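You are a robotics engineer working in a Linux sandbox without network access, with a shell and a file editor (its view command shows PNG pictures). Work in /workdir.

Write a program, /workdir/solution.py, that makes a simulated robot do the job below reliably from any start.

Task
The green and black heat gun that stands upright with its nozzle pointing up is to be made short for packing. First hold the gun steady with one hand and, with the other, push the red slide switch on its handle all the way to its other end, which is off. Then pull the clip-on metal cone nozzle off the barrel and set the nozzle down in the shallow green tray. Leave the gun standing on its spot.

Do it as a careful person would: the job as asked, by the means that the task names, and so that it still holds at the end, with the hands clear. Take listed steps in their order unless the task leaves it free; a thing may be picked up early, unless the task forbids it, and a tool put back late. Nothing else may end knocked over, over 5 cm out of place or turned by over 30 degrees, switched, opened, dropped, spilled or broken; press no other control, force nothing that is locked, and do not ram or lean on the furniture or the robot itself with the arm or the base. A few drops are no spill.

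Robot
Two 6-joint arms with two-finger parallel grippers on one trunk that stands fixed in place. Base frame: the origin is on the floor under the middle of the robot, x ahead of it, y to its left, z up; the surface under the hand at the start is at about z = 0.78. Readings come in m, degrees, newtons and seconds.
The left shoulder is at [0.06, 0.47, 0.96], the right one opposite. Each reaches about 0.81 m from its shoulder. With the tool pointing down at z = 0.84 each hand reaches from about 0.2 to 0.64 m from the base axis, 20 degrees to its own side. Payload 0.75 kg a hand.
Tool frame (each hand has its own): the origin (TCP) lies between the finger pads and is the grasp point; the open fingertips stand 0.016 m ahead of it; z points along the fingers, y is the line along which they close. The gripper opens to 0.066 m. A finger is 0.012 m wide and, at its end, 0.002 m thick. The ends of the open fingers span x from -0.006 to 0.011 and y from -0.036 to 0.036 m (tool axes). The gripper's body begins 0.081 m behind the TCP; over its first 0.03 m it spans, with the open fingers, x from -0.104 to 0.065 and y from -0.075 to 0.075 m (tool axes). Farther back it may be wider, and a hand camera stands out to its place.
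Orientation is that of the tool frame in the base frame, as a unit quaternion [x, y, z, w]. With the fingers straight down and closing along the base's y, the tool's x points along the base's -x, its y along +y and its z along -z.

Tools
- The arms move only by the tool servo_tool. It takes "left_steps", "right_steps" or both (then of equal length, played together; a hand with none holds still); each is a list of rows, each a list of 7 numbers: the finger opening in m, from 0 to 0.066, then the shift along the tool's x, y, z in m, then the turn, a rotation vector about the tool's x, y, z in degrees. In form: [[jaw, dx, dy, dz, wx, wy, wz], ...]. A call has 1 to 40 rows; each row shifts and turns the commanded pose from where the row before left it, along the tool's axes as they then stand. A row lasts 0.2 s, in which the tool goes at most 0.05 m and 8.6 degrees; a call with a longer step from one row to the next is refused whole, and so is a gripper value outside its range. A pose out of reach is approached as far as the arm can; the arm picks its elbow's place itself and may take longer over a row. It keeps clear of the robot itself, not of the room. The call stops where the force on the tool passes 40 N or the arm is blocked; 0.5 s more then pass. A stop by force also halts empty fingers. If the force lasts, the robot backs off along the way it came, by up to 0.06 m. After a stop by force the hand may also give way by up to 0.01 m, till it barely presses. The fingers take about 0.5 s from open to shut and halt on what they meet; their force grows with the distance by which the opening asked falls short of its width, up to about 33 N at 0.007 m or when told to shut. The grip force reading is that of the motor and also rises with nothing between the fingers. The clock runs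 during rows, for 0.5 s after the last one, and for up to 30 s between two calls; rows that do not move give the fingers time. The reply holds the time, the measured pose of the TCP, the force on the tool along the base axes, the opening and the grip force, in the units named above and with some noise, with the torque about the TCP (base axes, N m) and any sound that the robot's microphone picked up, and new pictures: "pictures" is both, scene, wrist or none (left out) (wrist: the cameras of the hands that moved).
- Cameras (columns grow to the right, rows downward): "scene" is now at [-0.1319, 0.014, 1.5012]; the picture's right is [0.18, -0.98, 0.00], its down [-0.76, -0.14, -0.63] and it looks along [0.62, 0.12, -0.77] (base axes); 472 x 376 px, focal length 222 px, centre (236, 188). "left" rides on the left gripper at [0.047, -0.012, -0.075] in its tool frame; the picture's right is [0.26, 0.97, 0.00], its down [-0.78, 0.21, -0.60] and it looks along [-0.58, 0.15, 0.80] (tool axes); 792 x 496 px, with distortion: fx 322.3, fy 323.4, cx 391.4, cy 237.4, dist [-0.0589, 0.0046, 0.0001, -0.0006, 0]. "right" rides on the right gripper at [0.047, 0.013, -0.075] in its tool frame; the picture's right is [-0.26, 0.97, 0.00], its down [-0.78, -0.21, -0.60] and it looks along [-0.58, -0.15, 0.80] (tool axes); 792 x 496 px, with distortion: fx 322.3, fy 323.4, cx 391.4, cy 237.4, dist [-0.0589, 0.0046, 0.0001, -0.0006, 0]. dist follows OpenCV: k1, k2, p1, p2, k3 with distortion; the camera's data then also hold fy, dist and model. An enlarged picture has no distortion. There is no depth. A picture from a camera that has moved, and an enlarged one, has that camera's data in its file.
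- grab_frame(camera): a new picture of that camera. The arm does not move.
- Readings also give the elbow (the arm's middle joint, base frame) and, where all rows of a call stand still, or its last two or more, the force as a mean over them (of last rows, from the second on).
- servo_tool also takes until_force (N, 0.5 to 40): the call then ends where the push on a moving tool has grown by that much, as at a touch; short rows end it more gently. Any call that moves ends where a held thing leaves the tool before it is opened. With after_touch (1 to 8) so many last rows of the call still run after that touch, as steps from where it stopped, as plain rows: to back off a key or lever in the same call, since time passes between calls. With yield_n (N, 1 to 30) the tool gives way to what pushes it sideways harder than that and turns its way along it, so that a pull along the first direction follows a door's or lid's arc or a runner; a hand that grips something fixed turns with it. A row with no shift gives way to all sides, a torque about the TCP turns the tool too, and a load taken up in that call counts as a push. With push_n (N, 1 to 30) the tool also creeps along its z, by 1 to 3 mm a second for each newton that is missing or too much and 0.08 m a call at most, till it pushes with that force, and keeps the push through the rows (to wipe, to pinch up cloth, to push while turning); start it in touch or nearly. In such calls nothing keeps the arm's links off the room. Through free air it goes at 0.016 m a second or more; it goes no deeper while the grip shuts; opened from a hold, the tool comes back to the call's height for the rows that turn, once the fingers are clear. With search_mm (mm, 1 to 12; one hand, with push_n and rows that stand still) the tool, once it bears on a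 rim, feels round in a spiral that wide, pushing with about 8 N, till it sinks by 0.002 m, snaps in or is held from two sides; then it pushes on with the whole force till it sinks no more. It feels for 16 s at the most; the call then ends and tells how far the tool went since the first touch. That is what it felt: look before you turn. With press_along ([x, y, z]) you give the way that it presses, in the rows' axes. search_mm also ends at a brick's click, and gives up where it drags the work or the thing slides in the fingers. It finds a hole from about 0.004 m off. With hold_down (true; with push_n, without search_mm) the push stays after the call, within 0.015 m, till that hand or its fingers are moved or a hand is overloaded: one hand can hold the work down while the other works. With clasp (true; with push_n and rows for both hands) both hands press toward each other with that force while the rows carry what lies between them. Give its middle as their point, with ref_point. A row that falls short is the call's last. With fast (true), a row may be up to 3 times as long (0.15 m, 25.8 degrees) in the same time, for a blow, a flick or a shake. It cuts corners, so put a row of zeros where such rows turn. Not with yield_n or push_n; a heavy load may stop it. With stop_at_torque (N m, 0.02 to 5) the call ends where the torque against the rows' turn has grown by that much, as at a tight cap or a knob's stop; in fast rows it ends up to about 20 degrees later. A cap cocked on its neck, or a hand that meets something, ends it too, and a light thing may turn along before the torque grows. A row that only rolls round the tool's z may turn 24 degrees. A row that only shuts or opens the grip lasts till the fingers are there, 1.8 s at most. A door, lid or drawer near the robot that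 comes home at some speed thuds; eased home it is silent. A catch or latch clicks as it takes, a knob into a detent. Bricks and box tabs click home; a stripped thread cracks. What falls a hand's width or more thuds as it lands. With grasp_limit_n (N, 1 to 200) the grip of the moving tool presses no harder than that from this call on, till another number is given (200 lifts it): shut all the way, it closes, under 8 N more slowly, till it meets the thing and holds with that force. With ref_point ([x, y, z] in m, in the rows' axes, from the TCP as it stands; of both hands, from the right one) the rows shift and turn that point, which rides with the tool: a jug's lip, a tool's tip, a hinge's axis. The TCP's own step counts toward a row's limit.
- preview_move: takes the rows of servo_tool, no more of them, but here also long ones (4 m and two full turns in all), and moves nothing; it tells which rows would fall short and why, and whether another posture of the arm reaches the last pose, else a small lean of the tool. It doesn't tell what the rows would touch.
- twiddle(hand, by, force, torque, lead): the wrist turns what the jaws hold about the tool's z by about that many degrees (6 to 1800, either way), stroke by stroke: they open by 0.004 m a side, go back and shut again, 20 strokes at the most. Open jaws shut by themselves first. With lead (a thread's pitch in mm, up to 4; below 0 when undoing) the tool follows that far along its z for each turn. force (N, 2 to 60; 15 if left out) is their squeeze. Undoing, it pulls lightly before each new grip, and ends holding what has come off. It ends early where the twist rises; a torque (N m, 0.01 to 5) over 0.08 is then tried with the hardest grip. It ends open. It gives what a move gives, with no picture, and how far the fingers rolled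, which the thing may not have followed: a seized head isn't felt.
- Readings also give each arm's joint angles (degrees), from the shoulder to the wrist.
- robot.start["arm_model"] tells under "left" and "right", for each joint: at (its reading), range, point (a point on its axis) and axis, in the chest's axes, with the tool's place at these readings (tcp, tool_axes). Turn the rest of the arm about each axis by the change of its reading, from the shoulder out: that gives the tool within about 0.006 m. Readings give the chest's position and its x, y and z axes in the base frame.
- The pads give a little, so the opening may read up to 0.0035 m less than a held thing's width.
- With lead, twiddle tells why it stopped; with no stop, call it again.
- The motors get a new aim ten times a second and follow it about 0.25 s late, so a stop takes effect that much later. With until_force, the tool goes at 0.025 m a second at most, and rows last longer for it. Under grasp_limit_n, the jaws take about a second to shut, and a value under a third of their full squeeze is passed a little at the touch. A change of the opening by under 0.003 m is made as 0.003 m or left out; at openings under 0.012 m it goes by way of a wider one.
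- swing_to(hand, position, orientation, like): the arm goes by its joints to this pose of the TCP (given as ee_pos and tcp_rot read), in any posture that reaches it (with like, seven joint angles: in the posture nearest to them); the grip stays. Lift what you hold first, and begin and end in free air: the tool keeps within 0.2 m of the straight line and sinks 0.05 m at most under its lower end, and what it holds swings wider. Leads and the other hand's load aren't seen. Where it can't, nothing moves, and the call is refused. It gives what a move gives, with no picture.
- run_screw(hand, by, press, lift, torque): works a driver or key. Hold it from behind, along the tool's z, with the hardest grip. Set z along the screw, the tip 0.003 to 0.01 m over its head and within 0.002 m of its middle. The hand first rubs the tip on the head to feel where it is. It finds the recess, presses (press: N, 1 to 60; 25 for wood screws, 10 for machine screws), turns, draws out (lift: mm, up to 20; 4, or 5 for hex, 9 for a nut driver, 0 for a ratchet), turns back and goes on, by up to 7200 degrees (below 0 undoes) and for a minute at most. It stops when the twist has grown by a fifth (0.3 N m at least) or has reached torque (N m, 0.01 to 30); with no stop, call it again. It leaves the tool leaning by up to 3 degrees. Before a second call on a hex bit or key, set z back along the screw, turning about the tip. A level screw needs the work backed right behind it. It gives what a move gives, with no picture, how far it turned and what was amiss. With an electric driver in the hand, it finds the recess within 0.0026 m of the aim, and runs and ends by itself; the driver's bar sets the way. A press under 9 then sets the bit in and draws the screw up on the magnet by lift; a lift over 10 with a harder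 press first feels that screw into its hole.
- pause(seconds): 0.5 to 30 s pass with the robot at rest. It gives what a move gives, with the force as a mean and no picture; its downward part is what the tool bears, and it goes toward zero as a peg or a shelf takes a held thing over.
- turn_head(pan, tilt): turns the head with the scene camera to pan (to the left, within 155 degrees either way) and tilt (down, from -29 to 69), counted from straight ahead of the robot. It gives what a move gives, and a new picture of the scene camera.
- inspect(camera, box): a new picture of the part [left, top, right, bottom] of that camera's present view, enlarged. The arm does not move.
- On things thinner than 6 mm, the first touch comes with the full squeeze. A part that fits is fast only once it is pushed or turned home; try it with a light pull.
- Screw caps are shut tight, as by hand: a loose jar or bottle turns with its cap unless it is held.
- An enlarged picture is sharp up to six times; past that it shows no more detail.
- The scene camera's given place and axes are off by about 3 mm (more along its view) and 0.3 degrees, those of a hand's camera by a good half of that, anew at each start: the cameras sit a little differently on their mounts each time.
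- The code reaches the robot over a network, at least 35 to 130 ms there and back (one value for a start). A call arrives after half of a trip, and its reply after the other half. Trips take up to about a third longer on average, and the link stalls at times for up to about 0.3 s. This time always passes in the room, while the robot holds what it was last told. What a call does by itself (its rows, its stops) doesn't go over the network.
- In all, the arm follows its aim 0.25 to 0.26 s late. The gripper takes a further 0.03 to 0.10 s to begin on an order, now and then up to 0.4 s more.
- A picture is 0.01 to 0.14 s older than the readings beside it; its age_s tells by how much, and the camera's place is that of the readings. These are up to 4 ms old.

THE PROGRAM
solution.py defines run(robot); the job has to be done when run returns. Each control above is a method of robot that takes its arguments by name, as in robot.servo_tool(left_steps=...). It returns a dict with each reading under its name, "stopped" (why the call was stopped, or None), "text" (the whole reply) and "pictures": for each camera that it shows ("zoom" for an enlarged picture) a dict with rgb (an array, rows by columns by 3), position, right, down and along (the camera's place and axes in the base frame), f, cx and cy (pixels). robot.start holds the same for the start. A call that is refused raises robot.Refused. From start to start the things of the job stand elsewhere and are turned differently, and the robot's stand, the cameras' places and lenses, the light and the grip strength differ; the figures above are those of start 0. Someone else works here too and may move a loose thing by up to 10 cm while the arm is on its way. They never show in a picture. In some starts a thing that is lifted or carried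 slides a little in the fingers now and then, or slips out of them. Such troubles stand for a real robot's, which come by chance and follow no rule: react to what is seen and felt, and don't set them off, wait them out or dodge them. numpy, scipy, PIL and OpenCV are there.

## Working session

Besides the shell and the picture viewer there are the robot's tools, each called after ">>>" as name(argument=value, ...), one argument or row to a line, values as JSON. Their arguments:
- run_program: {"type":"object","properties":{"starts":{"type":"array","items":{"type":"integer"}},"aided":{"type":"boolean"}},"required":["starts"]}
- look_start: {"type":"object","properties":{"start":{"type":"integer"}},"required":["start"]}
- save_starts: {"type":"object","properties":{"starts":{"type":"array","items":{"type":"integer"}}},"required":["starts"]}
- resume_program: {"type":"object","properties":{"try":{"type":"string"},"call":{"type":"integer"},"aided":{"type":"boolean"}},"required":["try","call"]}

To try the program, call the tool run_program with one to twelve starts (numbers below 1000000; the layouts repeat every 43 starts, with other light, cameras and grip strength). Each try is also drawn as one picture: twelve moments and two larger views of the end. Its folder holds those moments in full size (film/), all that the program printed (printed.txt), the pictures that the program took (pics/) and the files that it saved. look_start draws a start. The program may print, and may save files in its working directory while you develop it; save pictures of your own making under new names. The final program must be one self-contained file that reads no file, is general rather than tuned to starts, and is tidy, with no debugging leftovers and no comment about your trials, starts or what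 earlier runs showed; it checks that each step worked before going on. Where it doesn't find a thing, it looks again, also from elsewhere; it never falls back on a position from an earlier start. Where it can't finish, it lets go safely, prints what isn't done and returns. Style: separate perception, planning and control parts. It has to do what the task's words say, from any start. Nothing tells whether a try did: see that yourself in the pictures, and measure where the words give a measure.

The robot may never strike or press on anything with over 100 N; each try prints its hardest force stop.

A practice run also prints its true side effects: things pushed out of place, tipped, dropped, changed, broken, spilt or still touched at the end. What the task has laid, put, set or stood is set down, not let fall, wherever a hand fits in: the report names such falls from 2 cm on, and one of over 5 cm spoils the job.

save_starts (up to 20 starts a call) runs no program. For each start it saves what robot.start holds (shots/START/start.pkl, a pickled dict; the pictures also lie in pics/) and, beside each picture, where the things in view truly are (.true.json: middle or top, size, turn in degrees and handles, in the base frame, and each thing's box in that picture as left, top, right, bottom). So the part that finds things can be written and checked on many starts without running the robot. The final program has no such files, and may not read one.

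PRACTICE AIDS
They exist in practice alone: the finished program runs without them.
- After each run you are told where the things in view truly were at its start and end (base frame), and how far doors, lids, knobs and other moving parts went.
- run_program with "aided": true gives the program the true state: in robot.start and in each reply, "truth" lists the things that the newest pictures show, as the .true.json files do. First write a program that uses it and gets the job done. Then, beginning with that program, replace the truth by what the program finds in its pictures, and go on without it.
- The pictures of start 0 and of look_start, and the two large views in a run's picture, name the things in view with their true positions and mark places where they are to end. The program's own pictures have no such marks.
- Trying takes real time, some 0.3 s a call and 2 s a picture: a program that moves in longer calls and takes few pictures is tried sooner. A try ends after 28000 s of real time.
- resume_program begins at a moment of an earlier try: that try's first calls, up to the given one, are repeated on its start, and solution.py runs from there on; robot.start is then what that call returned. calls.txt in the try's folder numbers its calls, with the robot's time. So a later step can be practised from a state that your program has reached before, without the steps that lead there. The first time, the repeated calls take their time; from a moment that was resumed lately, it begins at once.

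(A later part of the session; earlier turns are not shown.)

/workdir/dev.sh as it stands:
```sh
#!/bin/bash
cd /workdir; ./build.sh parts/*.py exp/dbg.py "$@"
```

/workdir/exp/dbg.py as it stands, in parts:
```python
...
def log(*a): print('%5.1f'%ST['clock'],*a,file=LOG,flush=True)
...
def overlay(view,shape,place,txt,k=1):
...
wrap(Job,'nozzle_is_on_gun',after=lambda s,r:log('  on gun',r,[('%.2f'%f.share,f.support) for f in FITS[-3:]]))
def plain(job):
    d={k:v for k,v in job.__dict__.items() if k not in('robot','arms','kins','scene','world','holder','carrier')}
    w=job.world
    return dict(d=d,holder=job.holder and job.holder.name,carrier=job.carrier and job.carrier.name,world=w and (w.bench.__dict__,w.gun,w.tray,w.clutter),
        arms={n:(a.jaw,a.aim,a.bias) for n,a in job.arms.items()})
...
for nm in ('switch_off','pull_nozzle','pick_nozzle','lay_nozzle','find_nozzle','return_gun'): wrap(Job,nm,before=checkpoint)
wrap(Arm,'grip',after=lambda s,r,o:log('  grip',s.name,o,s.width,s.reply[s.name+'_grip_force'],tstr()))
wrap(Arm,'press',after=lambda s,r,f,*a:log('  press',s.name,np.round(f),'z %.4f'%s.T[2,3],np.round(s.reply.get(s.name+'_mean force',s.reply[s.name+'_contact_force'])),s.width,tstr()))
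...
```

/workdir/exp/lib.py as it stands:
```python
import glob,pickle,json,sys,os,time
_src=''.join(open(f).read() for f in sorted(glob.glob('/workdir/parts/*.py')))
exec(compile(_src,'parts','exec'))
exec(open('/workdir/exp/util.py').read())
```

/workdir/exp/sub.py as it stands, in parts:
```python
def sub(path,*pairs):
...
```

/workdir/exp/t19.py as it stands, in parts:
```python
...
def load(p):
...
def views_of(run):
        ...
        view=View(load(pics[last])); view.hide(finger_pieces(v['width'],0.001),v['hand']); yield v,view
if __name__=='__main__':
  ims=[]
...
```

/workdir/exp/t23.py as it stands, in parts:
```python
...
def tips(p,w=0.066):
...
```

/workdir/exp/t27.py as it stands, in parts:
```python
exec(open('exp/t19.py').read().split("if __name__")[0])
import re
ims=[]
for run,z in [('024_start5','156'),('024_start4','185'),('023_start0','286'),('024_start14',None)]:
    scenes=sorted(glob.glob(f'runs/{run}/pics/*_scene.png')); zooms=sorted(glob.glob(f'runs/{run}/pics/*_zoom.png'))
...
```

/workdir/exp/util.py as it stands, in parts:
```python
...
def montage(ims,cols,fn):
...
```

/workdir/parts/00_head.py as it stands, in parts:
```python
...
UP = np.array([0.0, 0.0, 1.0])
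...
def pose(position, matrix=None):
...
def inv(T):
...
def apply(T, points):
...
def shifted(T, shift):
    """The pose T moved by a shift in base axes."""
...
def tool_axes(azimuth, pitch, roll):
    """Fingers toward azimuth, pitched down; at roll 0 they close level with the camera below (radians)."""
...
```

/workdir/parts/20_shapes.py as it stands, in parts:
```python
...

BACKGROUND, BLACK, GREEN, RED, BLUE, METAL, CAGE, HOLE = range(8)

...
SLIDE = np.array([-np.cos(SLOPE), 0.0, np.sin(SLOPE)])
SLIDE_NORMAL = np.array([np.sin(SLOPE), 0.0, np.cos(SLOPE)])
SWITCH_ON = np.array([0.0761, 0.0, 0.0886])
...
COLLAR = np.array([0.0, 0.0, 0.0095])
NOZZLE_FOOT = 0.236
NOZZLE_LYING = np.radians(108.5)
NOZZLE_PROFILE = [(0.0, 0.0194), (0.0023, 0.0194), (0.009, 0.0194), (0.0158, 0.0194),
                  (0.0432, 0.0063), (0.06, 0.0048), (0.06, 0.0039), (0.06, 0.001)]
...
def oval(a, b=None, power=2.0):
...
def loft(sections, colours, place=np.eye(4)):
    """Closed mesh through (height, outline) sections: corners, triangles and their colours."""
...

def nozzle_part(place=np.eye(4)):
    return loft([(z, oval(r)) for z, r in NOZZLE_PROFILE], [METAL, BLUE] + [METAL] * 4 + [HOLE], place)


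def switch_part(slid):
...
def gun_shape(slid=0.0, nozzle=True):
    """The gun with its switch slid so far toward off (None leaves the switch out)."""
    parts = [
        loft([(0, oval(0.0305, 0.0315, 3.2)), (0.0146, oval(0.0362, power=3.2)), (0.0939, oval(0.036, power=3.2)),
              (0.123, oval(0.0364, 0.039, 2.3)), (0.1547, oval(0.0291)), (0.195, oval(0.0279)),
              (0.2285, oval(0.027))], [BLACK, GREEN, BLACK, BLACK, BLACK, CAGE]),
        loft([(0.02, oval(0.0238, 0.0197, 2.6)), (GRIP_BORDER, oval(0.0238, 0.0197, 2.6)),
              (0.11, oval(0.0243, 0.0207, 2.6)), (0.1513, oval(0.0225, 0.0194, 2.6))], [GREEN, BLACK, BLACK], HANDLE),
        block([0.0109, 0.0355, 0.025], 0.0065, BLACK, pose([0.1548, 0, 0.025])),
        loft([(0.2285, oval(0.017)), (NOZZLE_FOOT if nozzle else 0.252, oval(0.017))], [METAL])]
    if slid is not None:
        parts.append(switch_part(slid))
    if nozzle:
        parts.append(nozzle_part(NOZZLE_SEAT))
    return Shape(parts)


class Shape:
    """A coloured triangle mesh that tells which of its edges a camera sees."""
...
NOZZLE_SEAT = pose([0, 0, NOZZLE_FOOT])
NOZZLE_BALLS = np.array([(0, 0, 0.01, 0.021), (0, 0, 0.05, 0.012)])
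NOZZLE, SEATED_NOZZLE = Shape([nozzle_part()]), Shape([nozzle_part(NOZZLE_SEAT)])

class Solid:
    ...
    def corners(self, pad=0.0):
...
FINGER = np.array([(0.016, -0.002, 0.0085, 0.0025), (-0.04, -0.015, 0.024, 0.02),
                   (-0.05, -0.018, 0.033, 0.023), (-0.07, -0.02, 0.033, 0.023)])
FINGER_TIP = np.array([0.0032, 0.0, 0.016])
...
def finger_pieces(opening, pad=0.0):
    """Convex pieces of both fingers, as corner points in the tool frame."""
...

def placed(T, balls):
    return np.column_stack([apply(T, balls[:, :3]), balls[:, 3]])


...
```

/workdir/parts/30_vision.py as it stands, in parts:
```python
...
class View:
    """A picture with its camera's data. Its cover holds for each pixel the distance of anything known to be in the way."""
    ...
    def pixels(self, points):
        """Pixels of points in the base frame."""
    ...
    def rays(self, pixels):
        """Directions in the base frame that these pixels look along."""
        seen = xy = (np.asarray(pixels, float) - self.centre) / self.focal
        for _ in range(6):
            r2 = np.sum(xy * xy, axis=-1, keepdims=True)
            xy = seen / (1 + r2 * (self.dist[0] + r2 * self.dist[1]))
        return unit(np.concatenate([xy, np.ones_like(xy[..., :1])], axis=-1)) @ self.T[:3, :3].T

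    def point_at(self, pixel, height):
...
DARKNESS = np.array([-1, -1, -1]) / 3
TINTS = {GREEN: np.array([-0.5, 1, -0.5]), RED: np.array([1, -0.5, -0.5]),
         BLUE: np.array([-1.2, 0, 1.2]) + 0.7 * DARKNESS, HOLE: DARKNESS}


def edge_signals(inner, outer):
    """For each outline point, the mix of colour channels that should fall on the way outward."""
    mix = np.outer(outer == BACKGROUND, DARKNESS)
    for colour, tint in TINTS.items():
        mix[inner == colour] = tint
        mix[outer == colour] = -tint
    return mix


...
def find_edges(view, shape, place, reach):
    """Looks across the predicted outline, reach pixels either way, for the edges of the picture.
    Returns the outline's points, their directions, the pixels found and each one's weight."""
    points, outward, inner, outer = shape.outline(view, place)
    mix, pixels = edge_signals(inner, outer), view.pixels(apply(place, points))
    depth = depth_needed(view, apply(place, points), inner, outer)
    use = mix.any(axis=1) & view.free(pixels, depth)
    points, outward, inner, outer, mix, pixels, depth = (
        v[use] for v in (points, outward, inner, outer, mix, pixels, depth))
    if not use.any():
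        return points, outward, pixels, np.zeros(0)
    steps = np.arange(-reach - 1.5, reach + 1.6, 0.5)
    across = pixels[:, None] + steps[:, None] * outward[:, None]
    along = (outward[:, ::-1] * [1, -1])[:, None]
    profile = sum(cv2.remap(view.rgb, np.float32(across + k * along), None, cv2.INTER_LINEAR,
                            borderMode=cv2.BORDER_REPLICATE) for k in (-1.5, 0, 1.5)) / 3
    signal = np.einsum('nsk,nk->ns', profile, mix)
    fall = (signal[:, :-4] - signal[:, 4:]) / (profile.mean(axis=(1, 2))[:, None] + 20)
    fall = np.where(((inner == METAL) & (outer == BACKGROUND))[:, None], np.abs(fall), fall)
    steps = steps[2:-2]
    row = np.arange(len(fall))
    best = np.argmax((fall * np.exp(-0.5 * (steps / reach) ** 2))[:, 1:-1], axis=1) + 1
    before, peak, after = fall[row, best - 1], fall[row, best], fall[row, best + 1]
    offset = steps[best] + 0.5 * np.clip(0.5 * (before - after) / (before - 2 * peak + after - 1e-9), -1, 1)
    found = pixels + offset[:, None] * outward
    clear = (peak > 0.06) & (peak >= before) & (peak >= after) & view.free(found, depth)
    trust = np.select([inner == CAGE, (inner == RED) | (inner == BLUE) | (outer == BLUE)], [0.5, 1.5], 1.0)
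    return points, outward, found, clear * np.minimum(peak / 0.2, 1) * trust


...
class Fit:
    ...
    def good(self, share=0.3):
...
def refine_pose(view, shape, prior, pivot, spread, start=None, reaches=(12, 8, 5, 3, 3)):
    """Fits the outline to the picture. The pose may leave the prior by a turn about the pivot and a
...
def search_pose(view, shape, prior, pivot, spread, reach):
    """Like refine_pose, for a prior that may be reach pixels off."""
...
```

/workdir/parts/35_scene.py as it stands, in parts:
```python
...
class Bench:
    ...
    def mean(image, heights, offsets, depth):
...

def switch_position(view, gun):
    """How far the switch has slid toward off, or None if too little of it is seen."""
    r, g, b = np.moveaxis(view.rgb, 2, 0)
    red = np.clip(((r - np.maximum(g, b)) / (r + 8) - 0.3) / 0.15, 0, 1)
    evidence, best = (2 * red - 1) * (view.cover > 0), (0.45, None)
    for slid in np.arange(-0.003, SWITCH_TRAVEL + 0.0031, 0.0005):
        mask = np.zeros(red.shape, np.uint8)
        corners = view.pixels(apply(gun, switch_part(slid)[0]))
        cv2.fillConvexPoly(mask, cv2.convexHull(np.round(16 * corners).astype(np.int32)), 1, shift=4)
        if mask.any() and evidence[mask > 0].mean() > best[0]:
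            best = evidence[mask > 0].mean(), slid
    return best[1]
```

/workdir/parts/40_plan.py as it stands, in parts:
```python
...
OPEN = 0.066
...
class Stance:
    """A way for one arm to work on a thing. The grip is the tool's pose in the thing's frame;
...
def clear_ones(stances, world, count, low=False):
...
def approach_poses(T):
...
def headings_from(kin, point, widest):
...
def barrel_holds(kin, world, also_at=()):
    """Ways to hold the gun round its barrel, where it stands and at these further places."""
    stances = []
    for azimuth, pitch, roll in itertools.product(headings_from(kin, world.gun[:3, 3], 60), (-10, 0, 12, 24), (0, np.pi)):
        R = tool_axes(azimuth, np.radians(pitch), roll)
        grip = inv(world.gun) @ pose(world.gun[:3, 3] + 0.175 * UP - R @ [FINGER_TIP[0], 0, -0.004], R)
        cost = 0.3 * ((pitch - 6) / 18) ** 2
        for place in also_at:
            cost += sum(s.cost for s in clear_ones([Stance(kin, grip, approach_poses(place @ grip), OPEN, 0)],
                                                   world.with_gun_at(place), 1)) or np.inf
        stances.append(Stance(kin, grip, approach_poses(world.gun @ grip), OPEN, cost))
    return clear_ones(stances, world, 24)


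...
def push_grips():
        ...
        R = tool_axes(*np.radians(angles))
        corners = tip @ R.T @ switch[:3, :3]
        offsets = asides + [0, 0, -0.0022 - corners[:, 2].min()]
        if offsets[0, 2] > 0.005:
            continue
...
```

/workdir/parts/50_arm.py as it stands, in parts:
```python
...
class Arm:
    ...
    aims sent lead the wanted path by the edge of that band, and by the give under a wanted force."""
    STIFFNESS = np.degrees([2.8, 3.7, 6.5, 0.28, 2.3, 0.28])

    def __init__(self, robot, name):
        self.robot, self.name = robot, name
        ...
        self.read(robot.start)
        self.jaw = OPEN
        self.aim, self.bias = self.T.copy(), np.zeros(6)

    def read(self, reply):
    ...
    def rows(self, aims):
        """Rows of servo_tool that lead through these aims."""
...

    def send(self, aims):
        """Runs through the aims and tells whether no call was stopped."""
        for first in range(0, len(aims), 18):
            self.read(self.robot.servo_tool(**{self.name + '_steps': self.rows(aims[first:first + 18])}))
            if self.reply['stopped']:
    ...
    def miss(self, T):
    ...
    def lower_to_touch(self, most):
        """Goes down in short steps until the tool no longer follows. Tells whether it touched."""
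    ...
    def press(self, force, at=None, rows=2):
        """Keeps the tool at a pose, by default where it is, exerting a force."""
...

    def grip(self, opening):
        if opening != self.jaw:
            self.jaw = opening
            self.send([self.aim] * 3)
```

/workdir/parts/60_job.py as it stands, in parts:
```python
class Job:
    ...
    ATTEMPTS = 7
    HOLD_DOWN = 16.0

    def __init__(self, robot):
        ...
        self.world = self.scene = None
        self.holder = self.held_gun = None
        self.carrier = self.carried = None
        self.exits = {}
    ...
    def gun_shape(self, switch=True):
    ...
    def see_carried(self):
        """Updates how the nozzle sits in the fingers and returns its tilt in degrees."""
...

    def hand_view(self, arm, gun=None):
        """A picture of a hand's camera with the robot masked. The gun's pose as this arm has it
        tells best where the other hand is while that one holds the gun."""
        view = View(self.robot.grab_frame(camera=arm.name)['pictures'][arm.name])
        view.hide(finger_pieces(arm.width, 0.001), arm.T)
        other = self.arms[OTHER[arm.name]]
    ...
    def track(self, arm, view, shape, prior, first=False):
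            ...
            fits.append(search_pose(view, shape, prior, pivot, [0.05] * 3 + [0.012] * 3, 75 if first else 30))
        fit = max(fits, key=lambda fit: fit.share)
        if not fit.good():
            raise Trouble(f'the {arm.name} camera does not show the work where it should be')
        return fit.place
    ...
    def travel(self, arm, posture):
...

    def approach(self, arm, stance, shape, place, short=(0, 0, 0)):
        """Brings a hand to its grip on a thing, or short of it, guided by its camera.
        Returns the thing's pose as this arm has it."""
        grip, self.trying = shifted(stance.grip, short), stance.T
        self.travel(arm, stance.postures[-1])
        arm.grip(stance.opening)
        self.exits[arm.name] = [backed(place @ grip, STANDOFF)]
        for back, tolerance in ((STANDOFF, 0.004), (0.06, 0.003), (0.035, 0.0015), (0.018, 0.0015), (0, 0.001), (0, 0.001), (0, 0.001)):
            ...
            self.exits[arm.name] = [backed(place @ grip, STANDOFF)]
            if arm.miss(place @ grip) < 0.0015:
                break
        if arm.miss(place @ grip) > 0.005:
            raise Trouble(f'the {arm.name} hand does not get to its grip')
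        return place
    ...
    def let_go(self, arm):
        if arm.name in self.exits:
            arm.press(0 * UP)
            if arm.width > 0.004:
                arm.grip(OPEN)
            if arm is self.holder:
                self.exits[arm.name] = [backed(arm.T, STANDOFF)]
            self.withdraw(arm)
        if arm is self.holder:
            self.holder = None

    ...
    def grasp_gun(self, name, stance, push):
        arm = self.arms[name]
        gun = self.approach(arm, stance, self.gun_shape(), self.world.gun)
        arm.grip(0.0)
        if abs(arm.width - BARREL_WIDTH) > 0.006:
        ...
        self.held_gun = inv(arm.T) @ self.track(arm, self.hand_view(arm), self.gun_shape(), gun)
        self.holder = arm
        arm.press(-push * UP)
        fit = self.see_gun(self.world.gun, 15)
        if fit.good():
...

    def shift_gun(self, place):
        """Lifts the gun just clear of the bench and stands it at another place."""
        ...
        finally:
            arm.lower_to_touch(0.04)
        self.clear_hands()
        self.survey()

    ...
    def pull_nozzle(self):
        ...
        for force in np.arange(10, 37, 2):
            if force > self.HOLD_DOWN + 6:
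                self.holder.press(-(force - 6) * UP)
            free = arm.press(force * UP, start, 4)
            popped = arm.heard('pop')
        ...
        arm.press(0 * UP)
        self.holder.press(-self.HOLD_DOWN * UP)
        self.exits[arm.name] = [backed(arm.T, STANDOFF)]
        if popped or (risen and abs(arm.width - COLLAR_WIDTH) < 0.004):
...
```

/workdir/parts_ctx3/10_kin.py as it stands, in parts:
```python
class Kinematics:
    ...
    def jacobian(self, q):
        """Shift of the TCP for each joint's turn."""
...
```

View /workdir/m1.png

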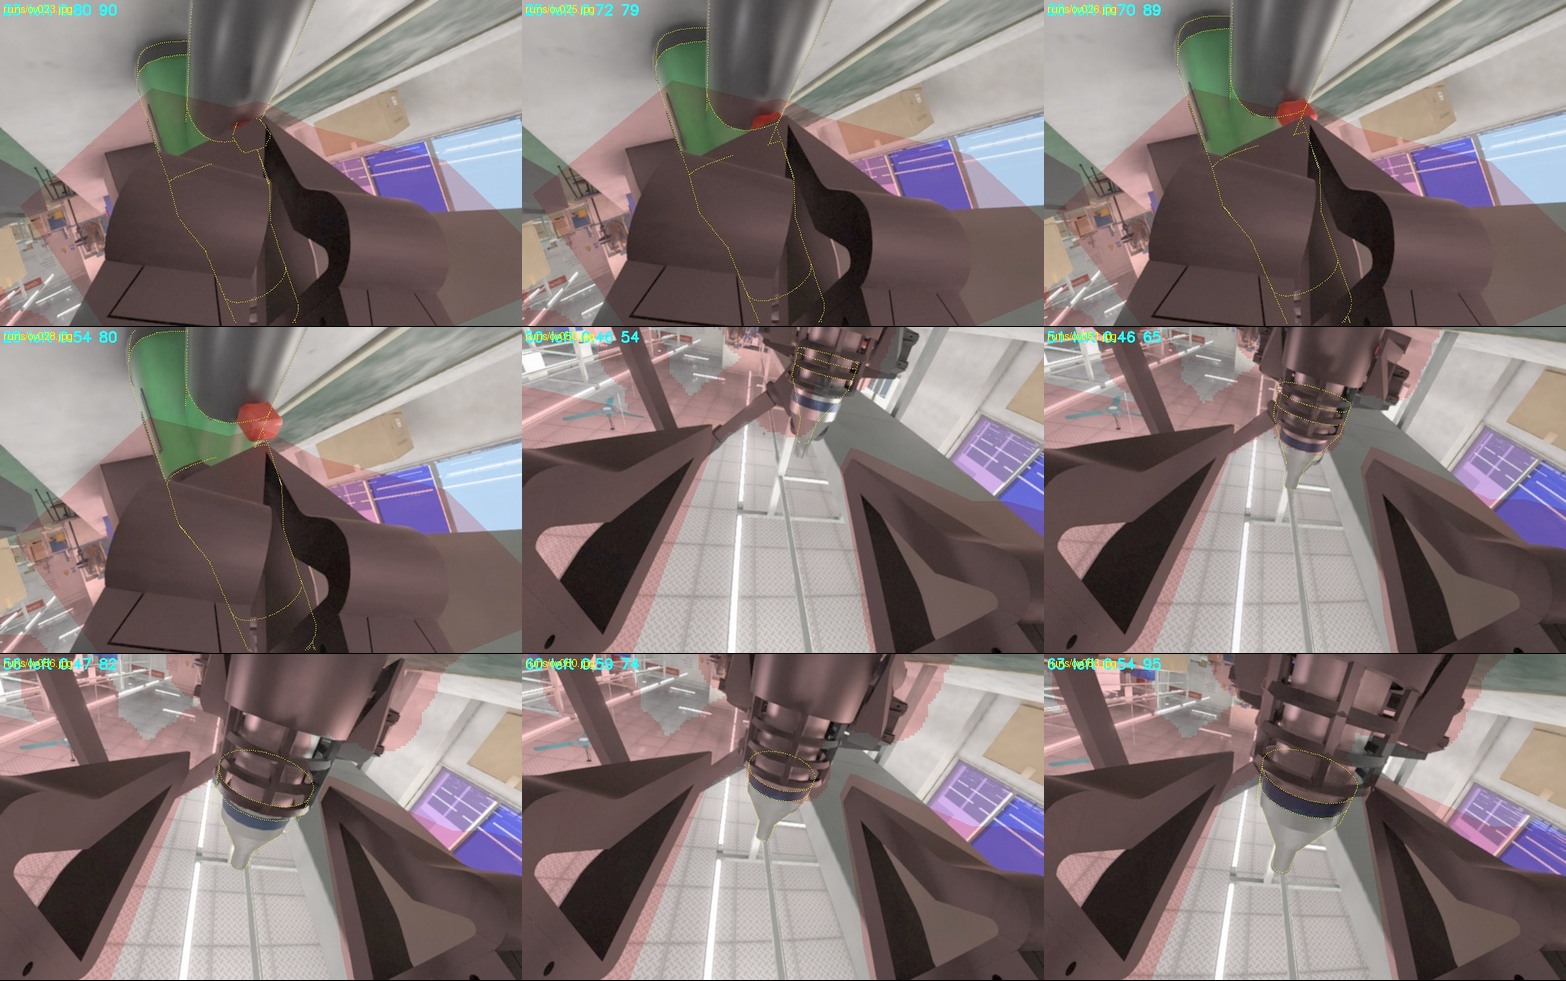

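```bash
cd /workdir; cat > exp/t28.py <<'E'
exec(open('exp/lib.py').read())
switch = pose(SWITCH_ON, np.column_stack([SLIDE, np.cross(SLIDE_NORMAL, SLIDE), SLIDE_NORMAL]))
for run in sys.argv[1:]:
    print(run); out=[]
    for v in pickle.load(open(f'runs/{run}/views.pkl','rb')):
        if v['width']<0.004:
            H=inv(v['place']@switch)@v['hand']; tip=apply(H,FINGER_TIP); low=apply(H,np.vstack(finger_pieces(0.0)[::3]))[:,2].min()
            if tip[0]>-0.018 and tip[2]<0.012: out.append('%d:%.1f/%.1f/%.1f'%(v['n'],*(1000*tip[:2]),1000*low))
    print('  '.join(out))
E
python3 exp/t28.py 025_start12 025_start5 025_start21 024_start4 024_start5
```

```text
025_start12
22:-17.6/0.7/-3.0  23:-15.0/0.2/-2.3  24:-11.2/1.0/-1.4  25:-6.9/1.5/-1.5  26:1.4/-0.5/1.3  27:8.5/-0.2/1.6  28:15.8/-0.4/1.5  31:-16.7/-8.0/7.8  32:-12.1/1.2/-4.5  33:-8.7/-0.5/-2.8  34:-4.3/-0.6/0.5  35:0.5/-0.2/0.8  36:5.2/-0.9/1.2  37:9.5/-0.0/1.8  38:14.6/-0.1/1.6  42:-8.7/0.2/-2.9  43:-3.9/0.3/-3.7  44:-2.8/0.9/-6.6  45:-0.4/0.2/-6.4  46:4.8/0.0/-3.0  47:5.2/0.1/-7.2  48:4.9/3.5/-5.7
025_start5
14:-16.4/0.0/-2.5  15:-11.0/-0.5/-2.0  16:-6.5/0.5/-2.6  17:-5.9/1.1/-4.7  18:-3.3/1.1/-3.2  19:-0.2/0.0/-3.2  20:1.9/0.6/-4.8  21:4.2/0.5/-2.3  22:4.2/1.3/-3.6  23:4.5/1.6/-6.3
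025_start21
15:-17.0/-0.4/-2.3  16:-16.5/-0.4/-2.8  17:-12.2/-1.4/-1.8  18:-9.7/-0.8/-1.8  19:-7.4/-0.3/-1.7  20:-4.7/0.8/-1.5  21:-4.3/0.1/-1.6  22:-3.4/0.3/-1.7  23:-0.8/-0.0/-1.7  24:4.1/0.8/-1.4  25:3.9/1.0/-1.3  26:3.8/1.2/-1.0
024_start4
14:-16.4/0.1/-2.2  15:-11.7/-2.9/-4.0  16:-11.2/-2.7/-5.1  17:-11.0/-2.4/-5.1  18:-10.5/-2.2/-5.2  19:-10.0/-2.0/-4.8  20:-3.4/-1.7/-3.8  21:4.8/-0.8/-3.1  22:6.0/-0.9/-3.2  23:6.5/-1.5/-2.9
024_start5
14:-14.5/-1.0/-1.2  15:-15.7/-0.1/-1.4  16:-13.0/-0.0/-3.0  17:-10.1/0.9/-2.6  18:-7.5/-0.1/-2.9  19:-7.4/0.3/-4.6  20:-6.5/0.5/-4.8  21:-5.0/0.4/-4.6  22:-3.9/0.8/-4.9  23:-0.6/0.3/-2.8  24:1.5/1.0/-5.1  25:3.3/1.1/-5.0  26:4.3/-0.4/-3.6  27:4.4/0.7/-5.3
```

```bash
cd /workdir; cat > exp/t29.py <<'E'
exec(open('exp/t19.py').read().split("if __name__")[0])
ims=[]; run=sys.argv[1]; want=dict((int(a.split(':')[0]),float(a.split(':')[1])/1000) for a in sys.argv[2:])
for v,view in views_of(run):
    if v['n'] in want:
        c=view.pixels(apply(v['hand'],FINGER_TIP)); k=4; o=np.round(c-50).astype(int)
        im=cv2.resize((255*(np.clip(view.rgb,0,255)/255)**0.5).astype(np.uint8)[o[1]:o[1]+100,o[0]:o[0]+100],None,fx=k,fy=k,interpolation=cv2.INTER_CUBIC)
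        f=lambda P:np.round((view.pixels(P)-o+0.5)*k).astype(np.int32)
        cv2.polylines(im,[cv2.convexHull(f(apply(v['place'],switch_part(want[v['n']])[0])))],True,(0,255,255),1)
        for p in finger_pieces(0.0)[::3]: cv2.polylines(im,[cv2.convexHull(f(apply(v['hand'],p)))],True,(255,255,0),1)
        cv2.putText(im,str(v['n']),(2,16),0,0.6,(0,255,255),1); ims.append(im)
montage(ims,4,'m1.png')
E
python3 exp/t29.py 025_start12 24:0.2 25:5 26:5 27:5.3 29:5.5 44:8.4 45:10.6 47:16
```

```text
(no output)
```

View /workdir/m1.png

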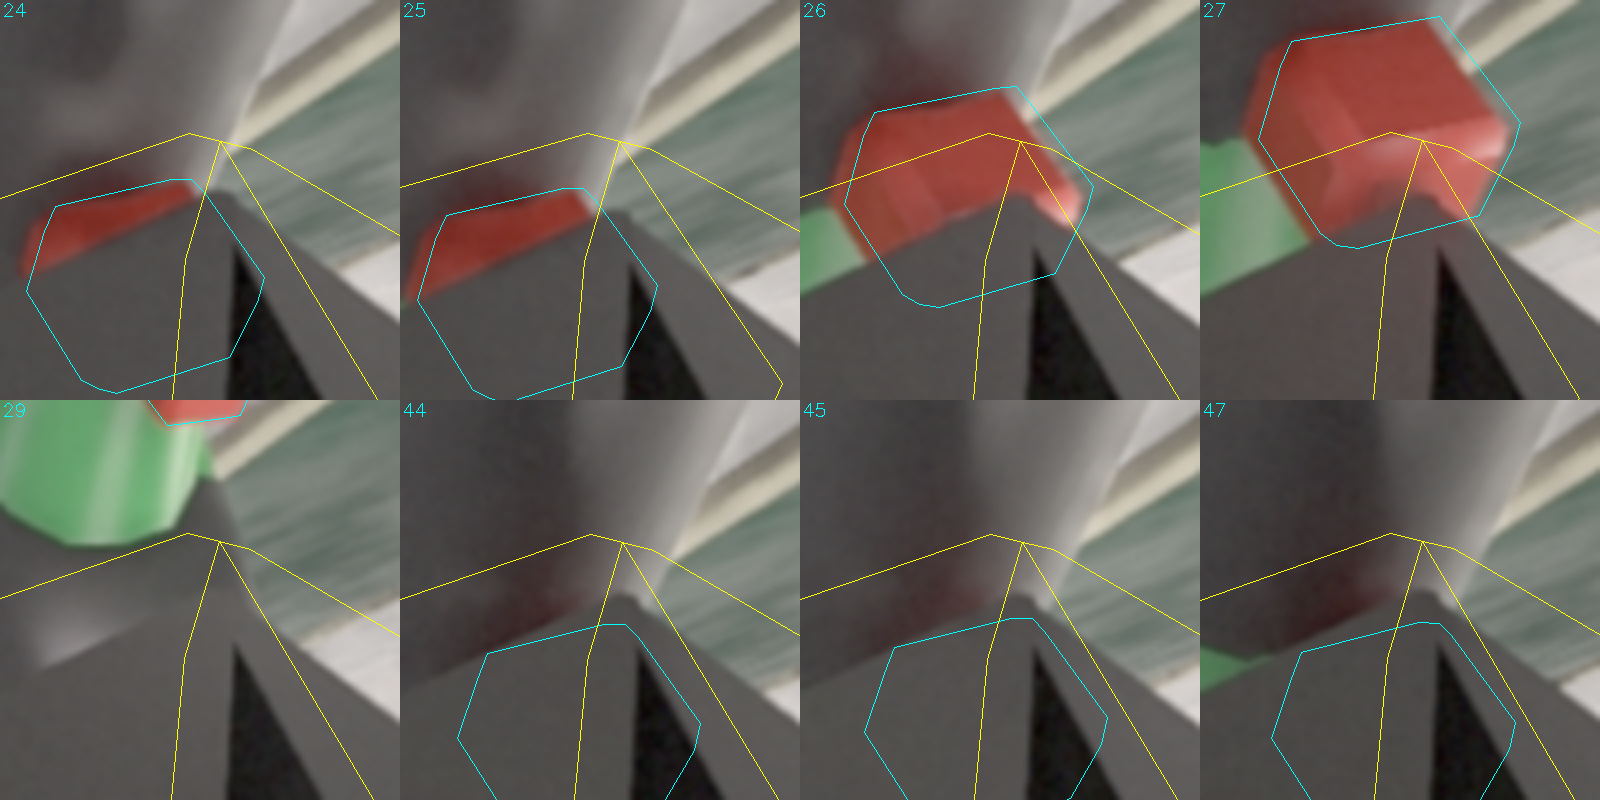

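```bash
cd /workdir
cat exp/t24.py; python3 mont.py m1.png 2 1.0 shots/12/pics/000_left.png shots/12/pics/000_right.png
```

```text
src=open('exp/t23.py').read()
exec(open('exp/t19.py').read().split("if __name__")[0])
exec(src[src.index('def tips'):src.index('def rear')])
p=np.array([-2.,8.1,2.0,-9.,15.6,11.4])/1000
def cal(v,w): return refine_pose(v,tips(p,w),np.eye(4),np.zeros(3),[0.001]*3+[0.002,0.002,0.001],reaches=(12,8,5,3))
fits=[cal(v,w) for v,w in data]; X=np.array([f.place[:3,3] for f in fits])
print('share',np.percentile([f.share for f in fits],[0,10,50]).round(2),np.percentile([f.support for f in fits],[0,10,50]),'mean',X.mean(0)*1000,'sd',X.std(0)*1000)
for run in ('023_start4','023_start0'):
    out={'left':[],'right':[]}
    for v,view in views_of(run):
        if v['first'] and v['width']>0.06:
            view.cover[:]=np.inf; view.T=inv(v['hand'])@view.T; f=cal(view,v['width']); out[v['name']].append(np.r_[f.place[:3,3]*1000,f.share])
    for n in out:
        i=int(run.split('start')[1]); f=fits[2*i+(n=='right')]
        print(run,n,np.round(np.r_[f.place[:3,3]*1000,f.share],2)); print(np.round(out[n][:4],2))
```

View /workdir/m1.png

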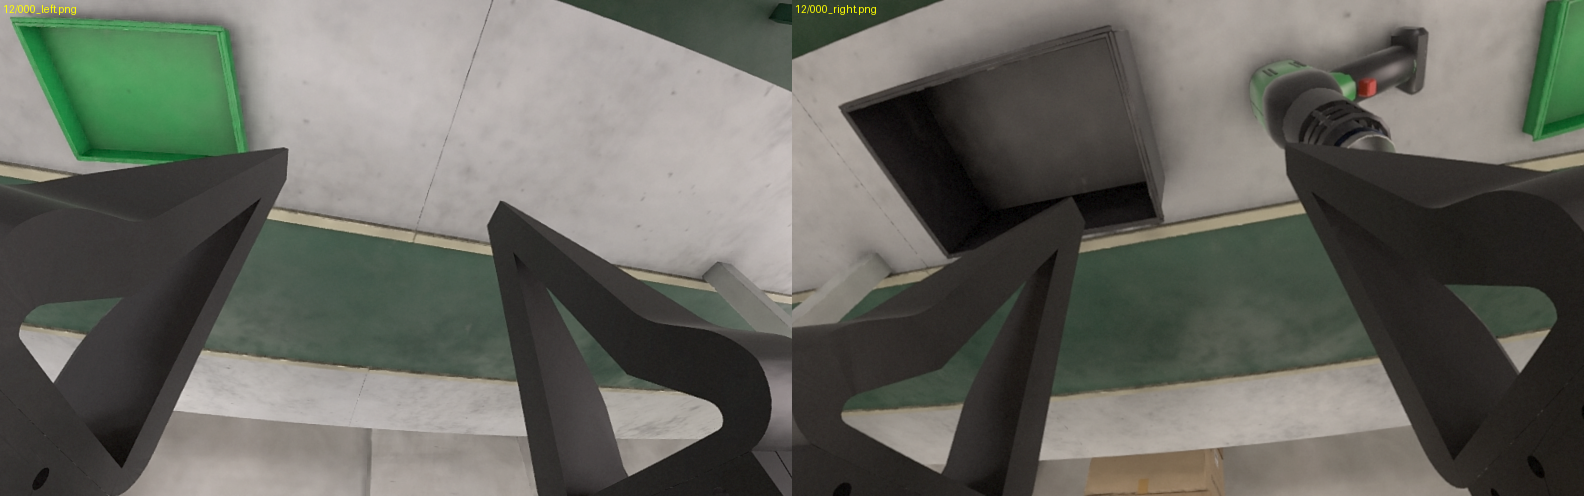

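```bash
cd /workdir; sed -n '/def tips/,/def rear/p' exp/t23.py; cat > exp/t30.py <<'E'
src=open('exp/t23.py').read()
exec(open('exp/t19.py').read().split("if __name__")[0])
exec(src[src.index('def tips'):src.index('def rear')])
p=np.array([-2.,8.1,2.0,-9.,15.6,11.4])/1000
def cal(v,w): return refine_pose(v,tips(p,w),np.eye(4),np.zeros(3),[0.003]*3+[0.002,0.002,0.002],reaches=(16,12,8,5,3))
fits=[cal(v,w) for v,w in data]; X=np.array([apply(f.place,FINGER_TIP)-FINGER_TIP for f in fits])
print('share',np.percentile([f.share for f in fits],[0,10,50]).round(2),np.percentile([f.support for f in fits],[0,10,50]),'mean',X.mean(0)*1000,'sd',X.std(0)*1000,'max',abs(X).max(0)*1000)
ims=[]
for run in ('025_start12','025_start5','025_start21','024_start14'):
    out={'left':[],'right':[]}
    for v,view in views_of(run):
        if v['first']:
            view.cover[:]=np.inf; view.T=inv(v['hand'])@view.T; f=cal(view,v['width']); out[v['name']].append(np.round(np.r_[(apply(f.place,FINGER_TIP)-FINGER_TIP)*1000,f.share,v['width']*1000],1).tolist())
            if run=='025_start12' and v['name']=='left': ims.append(overlay(view,tips(p,v['width']),f.place)[100:330,200:600])
    for n in out:
        i=int(run.split('start')[1]); f=fits[2*i+(n=='right')]
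        print(run,n,np.round(np.r_[(apply(f.place,FINGER_TIP)-FINGER_TIP)*1000,f.share],2),out[n][:3])
montage(ims,3,'m1.png')
E
python3 exp/t30.py
```

```text
def tips(p,w=0.066):
    lo,hi,th,lo2,hi2,th2=p; parts=[]
    for side in (1,-1):
        secs=[(z,np.array([[l,0],[h,0],[h,t],[l,t]])+[0,w/2]) for z,l,h,t in ((-0.015,lo2,hi2,th2),(0.016,lo,hi,th))]
        if side<0: secs=[(z,(xy*[1,-1])[::-1]) for z,xy in secs]
        # loft caps meet at the axis, so build round the finger's own middle
        c=secs[1][1].mean(axis=0); parts.append(loft([(z,xy-c) for z,xy in secs],[BLACK],pose([*c,0])))
    return Shape(parts)
data=[]
for i in range(32):
    s=pickle.load(open(f'shots/{i}/start.pkl','rb'))
    for n in('left','right'):
        T=pose(s[n+'_ee_pos'],Rotation.from_quat(s[n+'_tcp_rot']).as_matrix()); v=View(s['pictures'][n]); v.T=inv(T)@v.T; data.append((v,s[n+'_grip_width']))
def rear(v,w):
share [0.23 0.33 0.44] [33.  46.3 63. ] mean [ 0.4686 -0.0859 -1.2144] sd [1.2837 1.1297 1.665 ] max [3.2094 2.1739 4.4456]
025_start12 left [-1.11  0.74 -4.21  0.48] [[2.6, -1.5, 0.1, 0.2, 0.0], [-2.0, -0.4, -3.3, 0.4, 65.8], [-1.6, 0.2, -3.5, 0.5, 66.1]]
025_start12 right [ 0.98 -0.98 -1.58  0.23] [[0.6, -1.3, -3.2, 0.4, 66.1], [0.7, -0.8, -3.6, 0.5, 66.1], [0.8, -0.1, -4.4, 0.3, 66.1]]
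025_start5 left [ 3.21 -0.51 -4.45  0.42] [[1.5, 0.8, 0.5, 0.1, 0.0], [3.1, -0.1, -3.5, 0.5, 65.6], [3.2, -0.6, -4.0, 0.5, 66.0]]
025_start5 right [-0.86 -1.5  -2.1   0.42] [[0.4, -1.1, -2.3, 0.5, 66.0], [0.4, -1.5, -2.4, 0.5, 66.0], [-0.0, -1.3, -2.7, 0.6, 66.0]]
025_start21 left [ 2.42 -1.13 -3.83  0.55] [[1.4, -1.1, -2.5, 0.6, 65.9]]
025_start21 right [ 0.12  0.27 -0.01  0.4 ] [[0.4, 0.2, 0.1, 0.2, 0.0], [0.1, 0.6, 0.1, 0.4, 65.9]]
024_start14 left [ 2.36 -1.72 -1.71  0.52] [[1.5, -2.0, -1.5, 0.5, 65.9], [1.8, -2.5, -1.7, 0.5, 65.9], [1.9, -2.5, -2.0, 0.5, 65.9]]
024_start14 right [1.3  0.88 0.05 0.49] [[0.8, 0.4, 0.2, 0.2, 0.0], [-1.0, -1.3, -0.7, 0.1, 0.0], [1.8, 0.5, -0.1, 0.5, 65.9]]
```

View /workdir/m1.png

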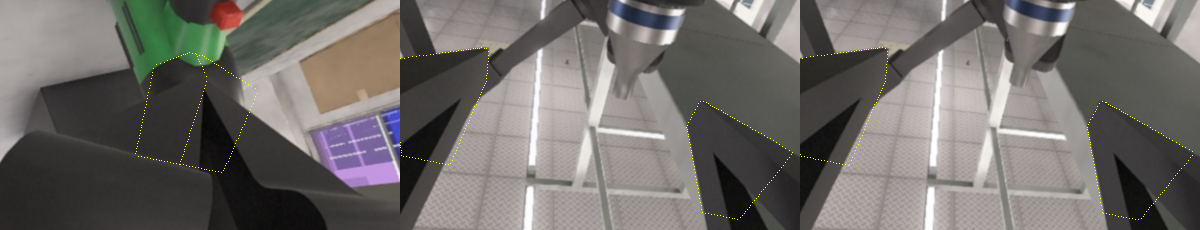

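```bash
cd /workdir; python3 - <<'E'
exec(open('exp/sub.py').read())
P='parts/20_shapes.py'
sub(P,"METAL, CAGE, HOLE = range(8)","METAL, CAGE, DARK_BLUE, HOLE = range(9)",
"""def nozzle_part(place=np.eye(4)):
    return loft([(z, oval(r)) for z, r in NOZZLE_PROFILE], [METAL, BLUE] + [METAL] * 4 + [HOLE], place)""",
"""def nozzle_part(place=np.eye(4), band=BLUE):
    return loft([(z, oval(r)) for z, r in NOZZLE_PROFILE], [METAL, band] + [METAL] * 4 + [HOLE], place)""",
"(0.2285, oval(0.027))], [BLACK","(CAGE_TOP, oval(0.027))], [BLACK","loft([(0.2285, oval(0.017))","loft([(CAGE_TOP, oval(0.017))",
"NOZZLE_FOOT = 0.236\n","CAGE_TOP, NOZZLE_FOOT = 0.232, 0.236\n",
"NOZZLE, SEATED_NOZZLE = Shape([nozzle_part()]), Shape([nozzle_part(NOZZLE_SEAT)])",
"""NOZZLE = Shape([nozzle_part(band=DARK_BLUE)])
SEATED_NOZZLE = Shape([nozzle_part(NOZZLE_SEAT), loft([(0.14, oval(0.029)), (CAGE_TOP, oval(0.027))], [CAGE])])""",
'''def placed(T, balls):''','''def fingertip_shape(opening):
    """The front part of both fingers as a hand's camera sees it."""
    sections = [(z, np.array([[low, -0.001], [high, -0.001], [high, thick - 0.001], [low, thick - 0.001]]) - [FINGER_TIP[0], 0])
                for z, low, high, thick in ((-0.015, -0.009, 0.0156, 0.0114), (0.016, -0.002, 0.0081, 0.002))]
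    return Shape([loft([(z, (xy * [1, side])[::side]) for z, xy in sections], [BLACK],
                       pose([FINGER_TIP[0], side * (opening / 2 + 0.0014), 0])) for side in (1, -1)])


def placed(T, balls):''')
P='parts/30_vision.py'
sub(P,"""RED: np.array([1, -0.5, -0.5]),
         BLUE: np.array([-1.2, 0, 1.2]) + 0.7 * DARKNESS, HOLE: DARKNESS}""","""RED: np.array([1, -0.5, -0.5]), BLUE: np.array([-1.5, 0, 1.5]),
         DARK_BLUE: np.array([-1.2, 0, 1.2]) + 0.7 * DARKNESS, HOLE: DARKNESS}""",
"(inner == RED) | (inner == BLUE) | (outer == BLUE)]","np.isin(inner, VIVID) | np.isin(outer, VIVID)]",
"\n\ndef edge_signals","VIVID = (RED, BLUE, DARK_BLUE)\n\n\ndef edge_signals")
P='parts/35_scene.py'
sub(P,"def switch_position",'''def fit_fingers(picture, tool, opening):
    """How far the open fingers seem shifted in the tool's frame, because the camera is not quite
    where it is said to be, and the weight of this finding."""
    view = View(picture)
    view.T = inv(tool) @ view.T
    fit = refine_pose(view, fingertip_shape(opening), np.eye(4), FINGER_TIP, [0.002] * 3 + [0.0025] * 3, None, (16, 12, 8, 5, 3))
    return apply(fit.place, FINGER_TIP) - FINGER_TIP, fit.support ** 4


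def switch_position''')
P='parts/40_plan.py'
sub(P,"-0.0022 - corners[:, 2].min()]","-0.0035 - corners[:, 2].min()]","if offsets[0, 2] > 0.005:","if offsets[0, 2] > 0.0037:",
"""    stances = []
    for azimuth, pitch in itertools.product(headings_from(kin, world.gun[:3, 3], 60), range(0, 41, 8)):
        R = tool_axes(azimuth, np.radians(pitch), 0)
        T = pose(apply(world.gun @ NOZZLE_SEAT, COLLAR) - R @ [FINGER_TIP[0], 0, 0.001 - 0.005 * R[2, 2]], R)
""","""    pinch, stances = np.array([FINGER_TIP[0], 0, 0.0065]), []
    lower_edge = np.array([(np.interp(-z, -FINGER[:, 0], FINGER[:, 2]), 0, z) for z in (0.016, -0.012)]) - pinch
    for azimuth, pitch in itertools.product(headings_from(kin, world.gun[:3, 3], 60), range(0, 41, 8)):
        R = tool_axes(azimuth, np.radians(pitch), 0)
        height = max(CAGE_TOP + 0.003 - (lower_edge @ R[2]).min(), NOZZLE_FOOT + COLLAR[2])
        T = pose(world.gun[:3, 3] + height * UP - R @ pinch, R)
""","""        stances.append(Stance(kin, grip, approach_poses(world.gun @ grip), OPEN, cost))
    return clear_ones(stances, world, 24)
""","""        stance = Stance(kin, grip, approach_poses(world.gun @ grip), OPEN, cost)
        if stance.cost < np.inf:
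            stance.cost += (kin.jacobian(stance.postures[0])[2, 3] / 0.13) ** 2
            stances.append(stance)
    return clear_ones(stances, world, 24)
""",'''further places."""
    stances = []
    for azimuth, pitch, roll in itertools.product(headings_from(kin, world.gun''','''further places.
    The forearm's roll is soft, so a hold is the steadier the less a vertical force twists it."""
    stances = []
    for azimuth, pitch, roll in itertools.product(headings_from(kin, world.gun''')
P='parts/50_arm.py'
sub(P,"""    def send(self, aims):""","""    def send(self, aims, **options):""","self.rows(aims[first:first + 18])}))","self.rows(aims[first:first + 18])}, **options))",
"""    def grip(self, opening):
        if opening != self.jaw:
            self.jaw = opening
            self.send([self.aim] * 3)""","""    def grip(self, opening, squeeze=FULL_SQUEEZE):
        if (opening, squeeze) != (self.jaw, self.squeeze):
            options = {} if squeeze == self.squeeze else {'grasp_limit_n': squeeze}
            self.jaw, self.squeeze = opening, squeeze
            self.send([self.aim] * 3, **options)""",
"        self.jaw = OPEN\n","        self.jaw, self.squeeze = OPEN, self.FULL_SQUEEZE\n",
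"2.3, 0.28])\n","2.3, 0.28])\n    FULL_SQUEEZE = 200\n")
P='parts/60_job.py'
sub(P,"    HOLD_DOWN = 16.0\n","    HOLD_DOWN = 10.0\n",
"        self.holder = self.held_gun = None\n","""        self.finger_fits = {name: [(np.zeros(3), 25 ** 4)] for name in self.arms}
        self.holder = self.hold_pose = self.held_gun = None
""","""    def hand_view(self, arm, gun=None):
""","""    def hand_picture(self, arm):
        return self.robot.grab_frame(camera=arm.name)['pictures'][arm.name]

    def calibrate(self, arm):
        if arm.width > OPEN - 0.002:
            self.finger_fits[arm.name].append(fit_fingers(self.hand_picture(arm), arm.T, arm.width))

    def hand_view(self, arm, gun=None):
""","""        view = View(self.robot.grab_frame(camera=arm.name)['pictures'][arm.name])
""","""        view = View(self.hand_picture(arm))
        shifts, weights = zip(*self.finger_fits[arm.name])
        view.T = shifted(view.T, -arm.T[:3, :3] @ np.average(shifts, axis=0, weights=weights))
""","""        self.travel(arm, stance.postures[-1])
        arm.grip(stance.opening)
""","""        arm.grip(OPEN)
        self.calibrate(arm)
        self.travel(arm, stance.postures[-1])
        self.calibrate(arm)
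        arm.grip(stance.opening)
""","""        fit = max(fits, key=lambda fit: fit.share)
        if not fit.good():
            raise""","""        fit = fits[0] if fits[0].good() and fits[0].share > fits[-1].share - 0.06 else fits[-1]
        if not fit.good():
            raise""","short=(0, 0, 0)):","short=(0, 0, 0), leeway=(1, 1, 1)):",
"""guided by its camera.
        Returns the thing's pose as this arm has it.""","""guided by its camera. The leeway
        widens the tolerance along the tool's axes. Returns the thing's pose as this arm has it.""",
"""            if arm.miss(place @ grip) < 0.0015:
                break
        if arm.miss(place @ grip) > 0.005:
""","""            miss = np.linalg.norm((inv(place @ grip) @ arm.T)[:3, 3] / leeway)
            if miss < 0.0015:
                break
        if miss > 0.005:
""","self.approach(arm, stance, self.gun_shape(), self.world.gun)\n        arm.grip(0.0)","self.approach(arm, stance, self.gun_shape(), self.world.gun, leeway=(4, 1.3, 2.5))\n        arm.grip(0.0)",
"""        self.holder = arm
        arm.press(-push * UP)
""","""        self.holder, self.hold_pose = arm, arm.T
        self.hold_down(push)
""","""    def shift_gun(self""","""    def hold_down(self, force):
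        self.holder.press(-force * UP, self.hold_pose)

    def shift_gun(self""","""            arm.lower_to_touch(0.04)
""","""            arm.lower_to_touch(0.04)
            self.hold_pose = arm.T
""","""        if arm.name in self.exits:
            arm.press(0 * UP)
""","""        if arm.name in self.exits:
            if arm is self.holder:
                self.hold_down(0)
            arm.press(0 * UP)
""","""            if force > self.HOLD_DOWN + 6:
                self.holder.press(-(force - 6) * UP)
""","""            if force % 4 == 2:
                self.hold_down(force)
""","        self.holder.press(-self.HOLD_DOWN * UP)\n","        self.hold_down(self.HOLD_DOWN / 2)\n",
"""        for _ in range(6):
            if self.see_carried() < 15:
                return
""","""        for _ in range(6):
            if self.see_carried() < 24:
                return
            arm.grip(0.0, 6)
""")
P='exp/dbg.py'
sub(P,"def plain(job):","""_ff=fit_fingers
def fit_fingers(*a):
    r=_ff(*a); log('  fingers',np.round(r[0]*1000,1),round(r[1]**.25)); return r
def plain(job):""","lambda s,r,o:log('  grip'","lambda s,r,o,*a:log('  grip'")
E
cat > exp/t30.py <<'E'
exec(open('exp/t19.py').read().split("if __name__")[0])
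X=[];W=[]
for i in range(32):
    s=pickle.load(open(f'shots/{i}/start.pkl','rb'))
    for n in('left','right'):
        T=pose(s[n+'_ee_pos'],Rotation.from_quat(s[n+'_tcp_rot']).as_matrix()); x,w=fit_fingers(s['pictures'][n],T,s[n+'_grip_width']); X.append(x*1000); W.append(w**.25)
X=np.array(X); print('mean',X.mean(0),'sd',X.std(0),np.percentile(W,[0,10,50])); print(X[[24,25,10,11,42,43,28,29]].round(1).tolist())
ims=[]
for run in ['025_start12','025_start5','025_start21','024_start4','023_start0']:
    out=[]; last=None
    for v,view in views_of(run):
        if abs(apply(inv(v['prior']),v['hand'][:3,3])[2]-0.29)<0.07 and v['width']>0.05 and len(out)<14:
            piv=v['hand'][:3,3]
            f=search_pose(view,SEATED_NOZZLE,v['prior'],piv,[0.05]*3+[0.012]*3,75) if v['first'] or last is None else refine_pose(view,SEATED_NOZZLE,last,piv,[0.02]*3+[0.004]*3)
            c=[0,0,.244]; out.append('%d:%.2f/%d d%.1f'%(v['n'],f.share,f.support,1000*np.linalg.norm(apply(f.place,c)-apply(v['prior'] if v['first'] or last is None else last,c)))); last=f.place
            if v['n'] in (50,56,57,63) and run=='025_start12' or v['first'] and len(ims)<10: ims.append(overlay(view,SEATED_NOZZLE,f.place)[0:330,230:560])
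    print(run,*out)
montage(ims,5,'m1.png')
E
python3 exp/t30.py
```

```text
mean [ 0.0578 -0.1023 -0.3502] sd [1.3105 1.1301 1.8605] [40.  46.3 64. ]
[[-1.6, 0.8, -3.4], [-0.1, -1.3, -1.6], [2.8, -0.4, -3.5], [-1.3, -1.7, -1.2], [2.0, -1.0, -2.8], [-0.3, 0.1, 0.9], [2.0, -1.7, -0.9], [0.9, 0.8, 1.1]]
025_start12 50:0.41/56 d25.7 51:0.56/87 d4.3 52:0.50/75 d0.9 53:0.50/79 d0.7 54:0.54/92 d1.5 55:0.59/104 d0.7 56:0.55/98 d0.4 57:0.49/64 d22.9 58:0.48/70 d7.2 59:0.58/92 d3.4 60:0.55/90 d1.2 61:0.51/98 d2.4 62:0.66/126 d0.7 63:0.57/110 d0.2
025_start5 25:0.54/75 d10.6 26:0.58/88 d2.0 27:0.62/108 d2.0 28:0.63/121 d0.8 29:0.54/91 d2.9 30:0.57/92 d0.9 31:0.56/88 d0.4 41:0.66/95 d13.4 42:0.68/111 d1.8 43:0.59/103 d0.6 44:0.60/113 d1.2 45:0.52/90 d1.3 46:0.47/87 d0.1 47:0.50/97 d0.3
025_start21 28:0.49/71 d4.2 29:0.51/91 d0.6 30:0.60/119 d0.4 31:0.62/134 d0.5 32:0.57/139 d0.2
024_start4 33:0.40/59 d13.0 34:0.50/91 d5.9 35:0.57/117 d3.1 36:0.57/124 d0.9 37:0.56/137 d0.9
023_start0 24:0.60/92 d14.0 25:0.56/98 d1.7 26:0.62/133 d1.8 27:0.66/150 d1.9 28:0.48/76 d20.9 29:0.59/105 d2.2 38:0.51/83 d22.7 39:0.51/90 d1.6 57:0.52/84 d22.5 58:0.52/92 d1.8 59:0.55/119 d1.7 60:0.47/117 d1.2
```

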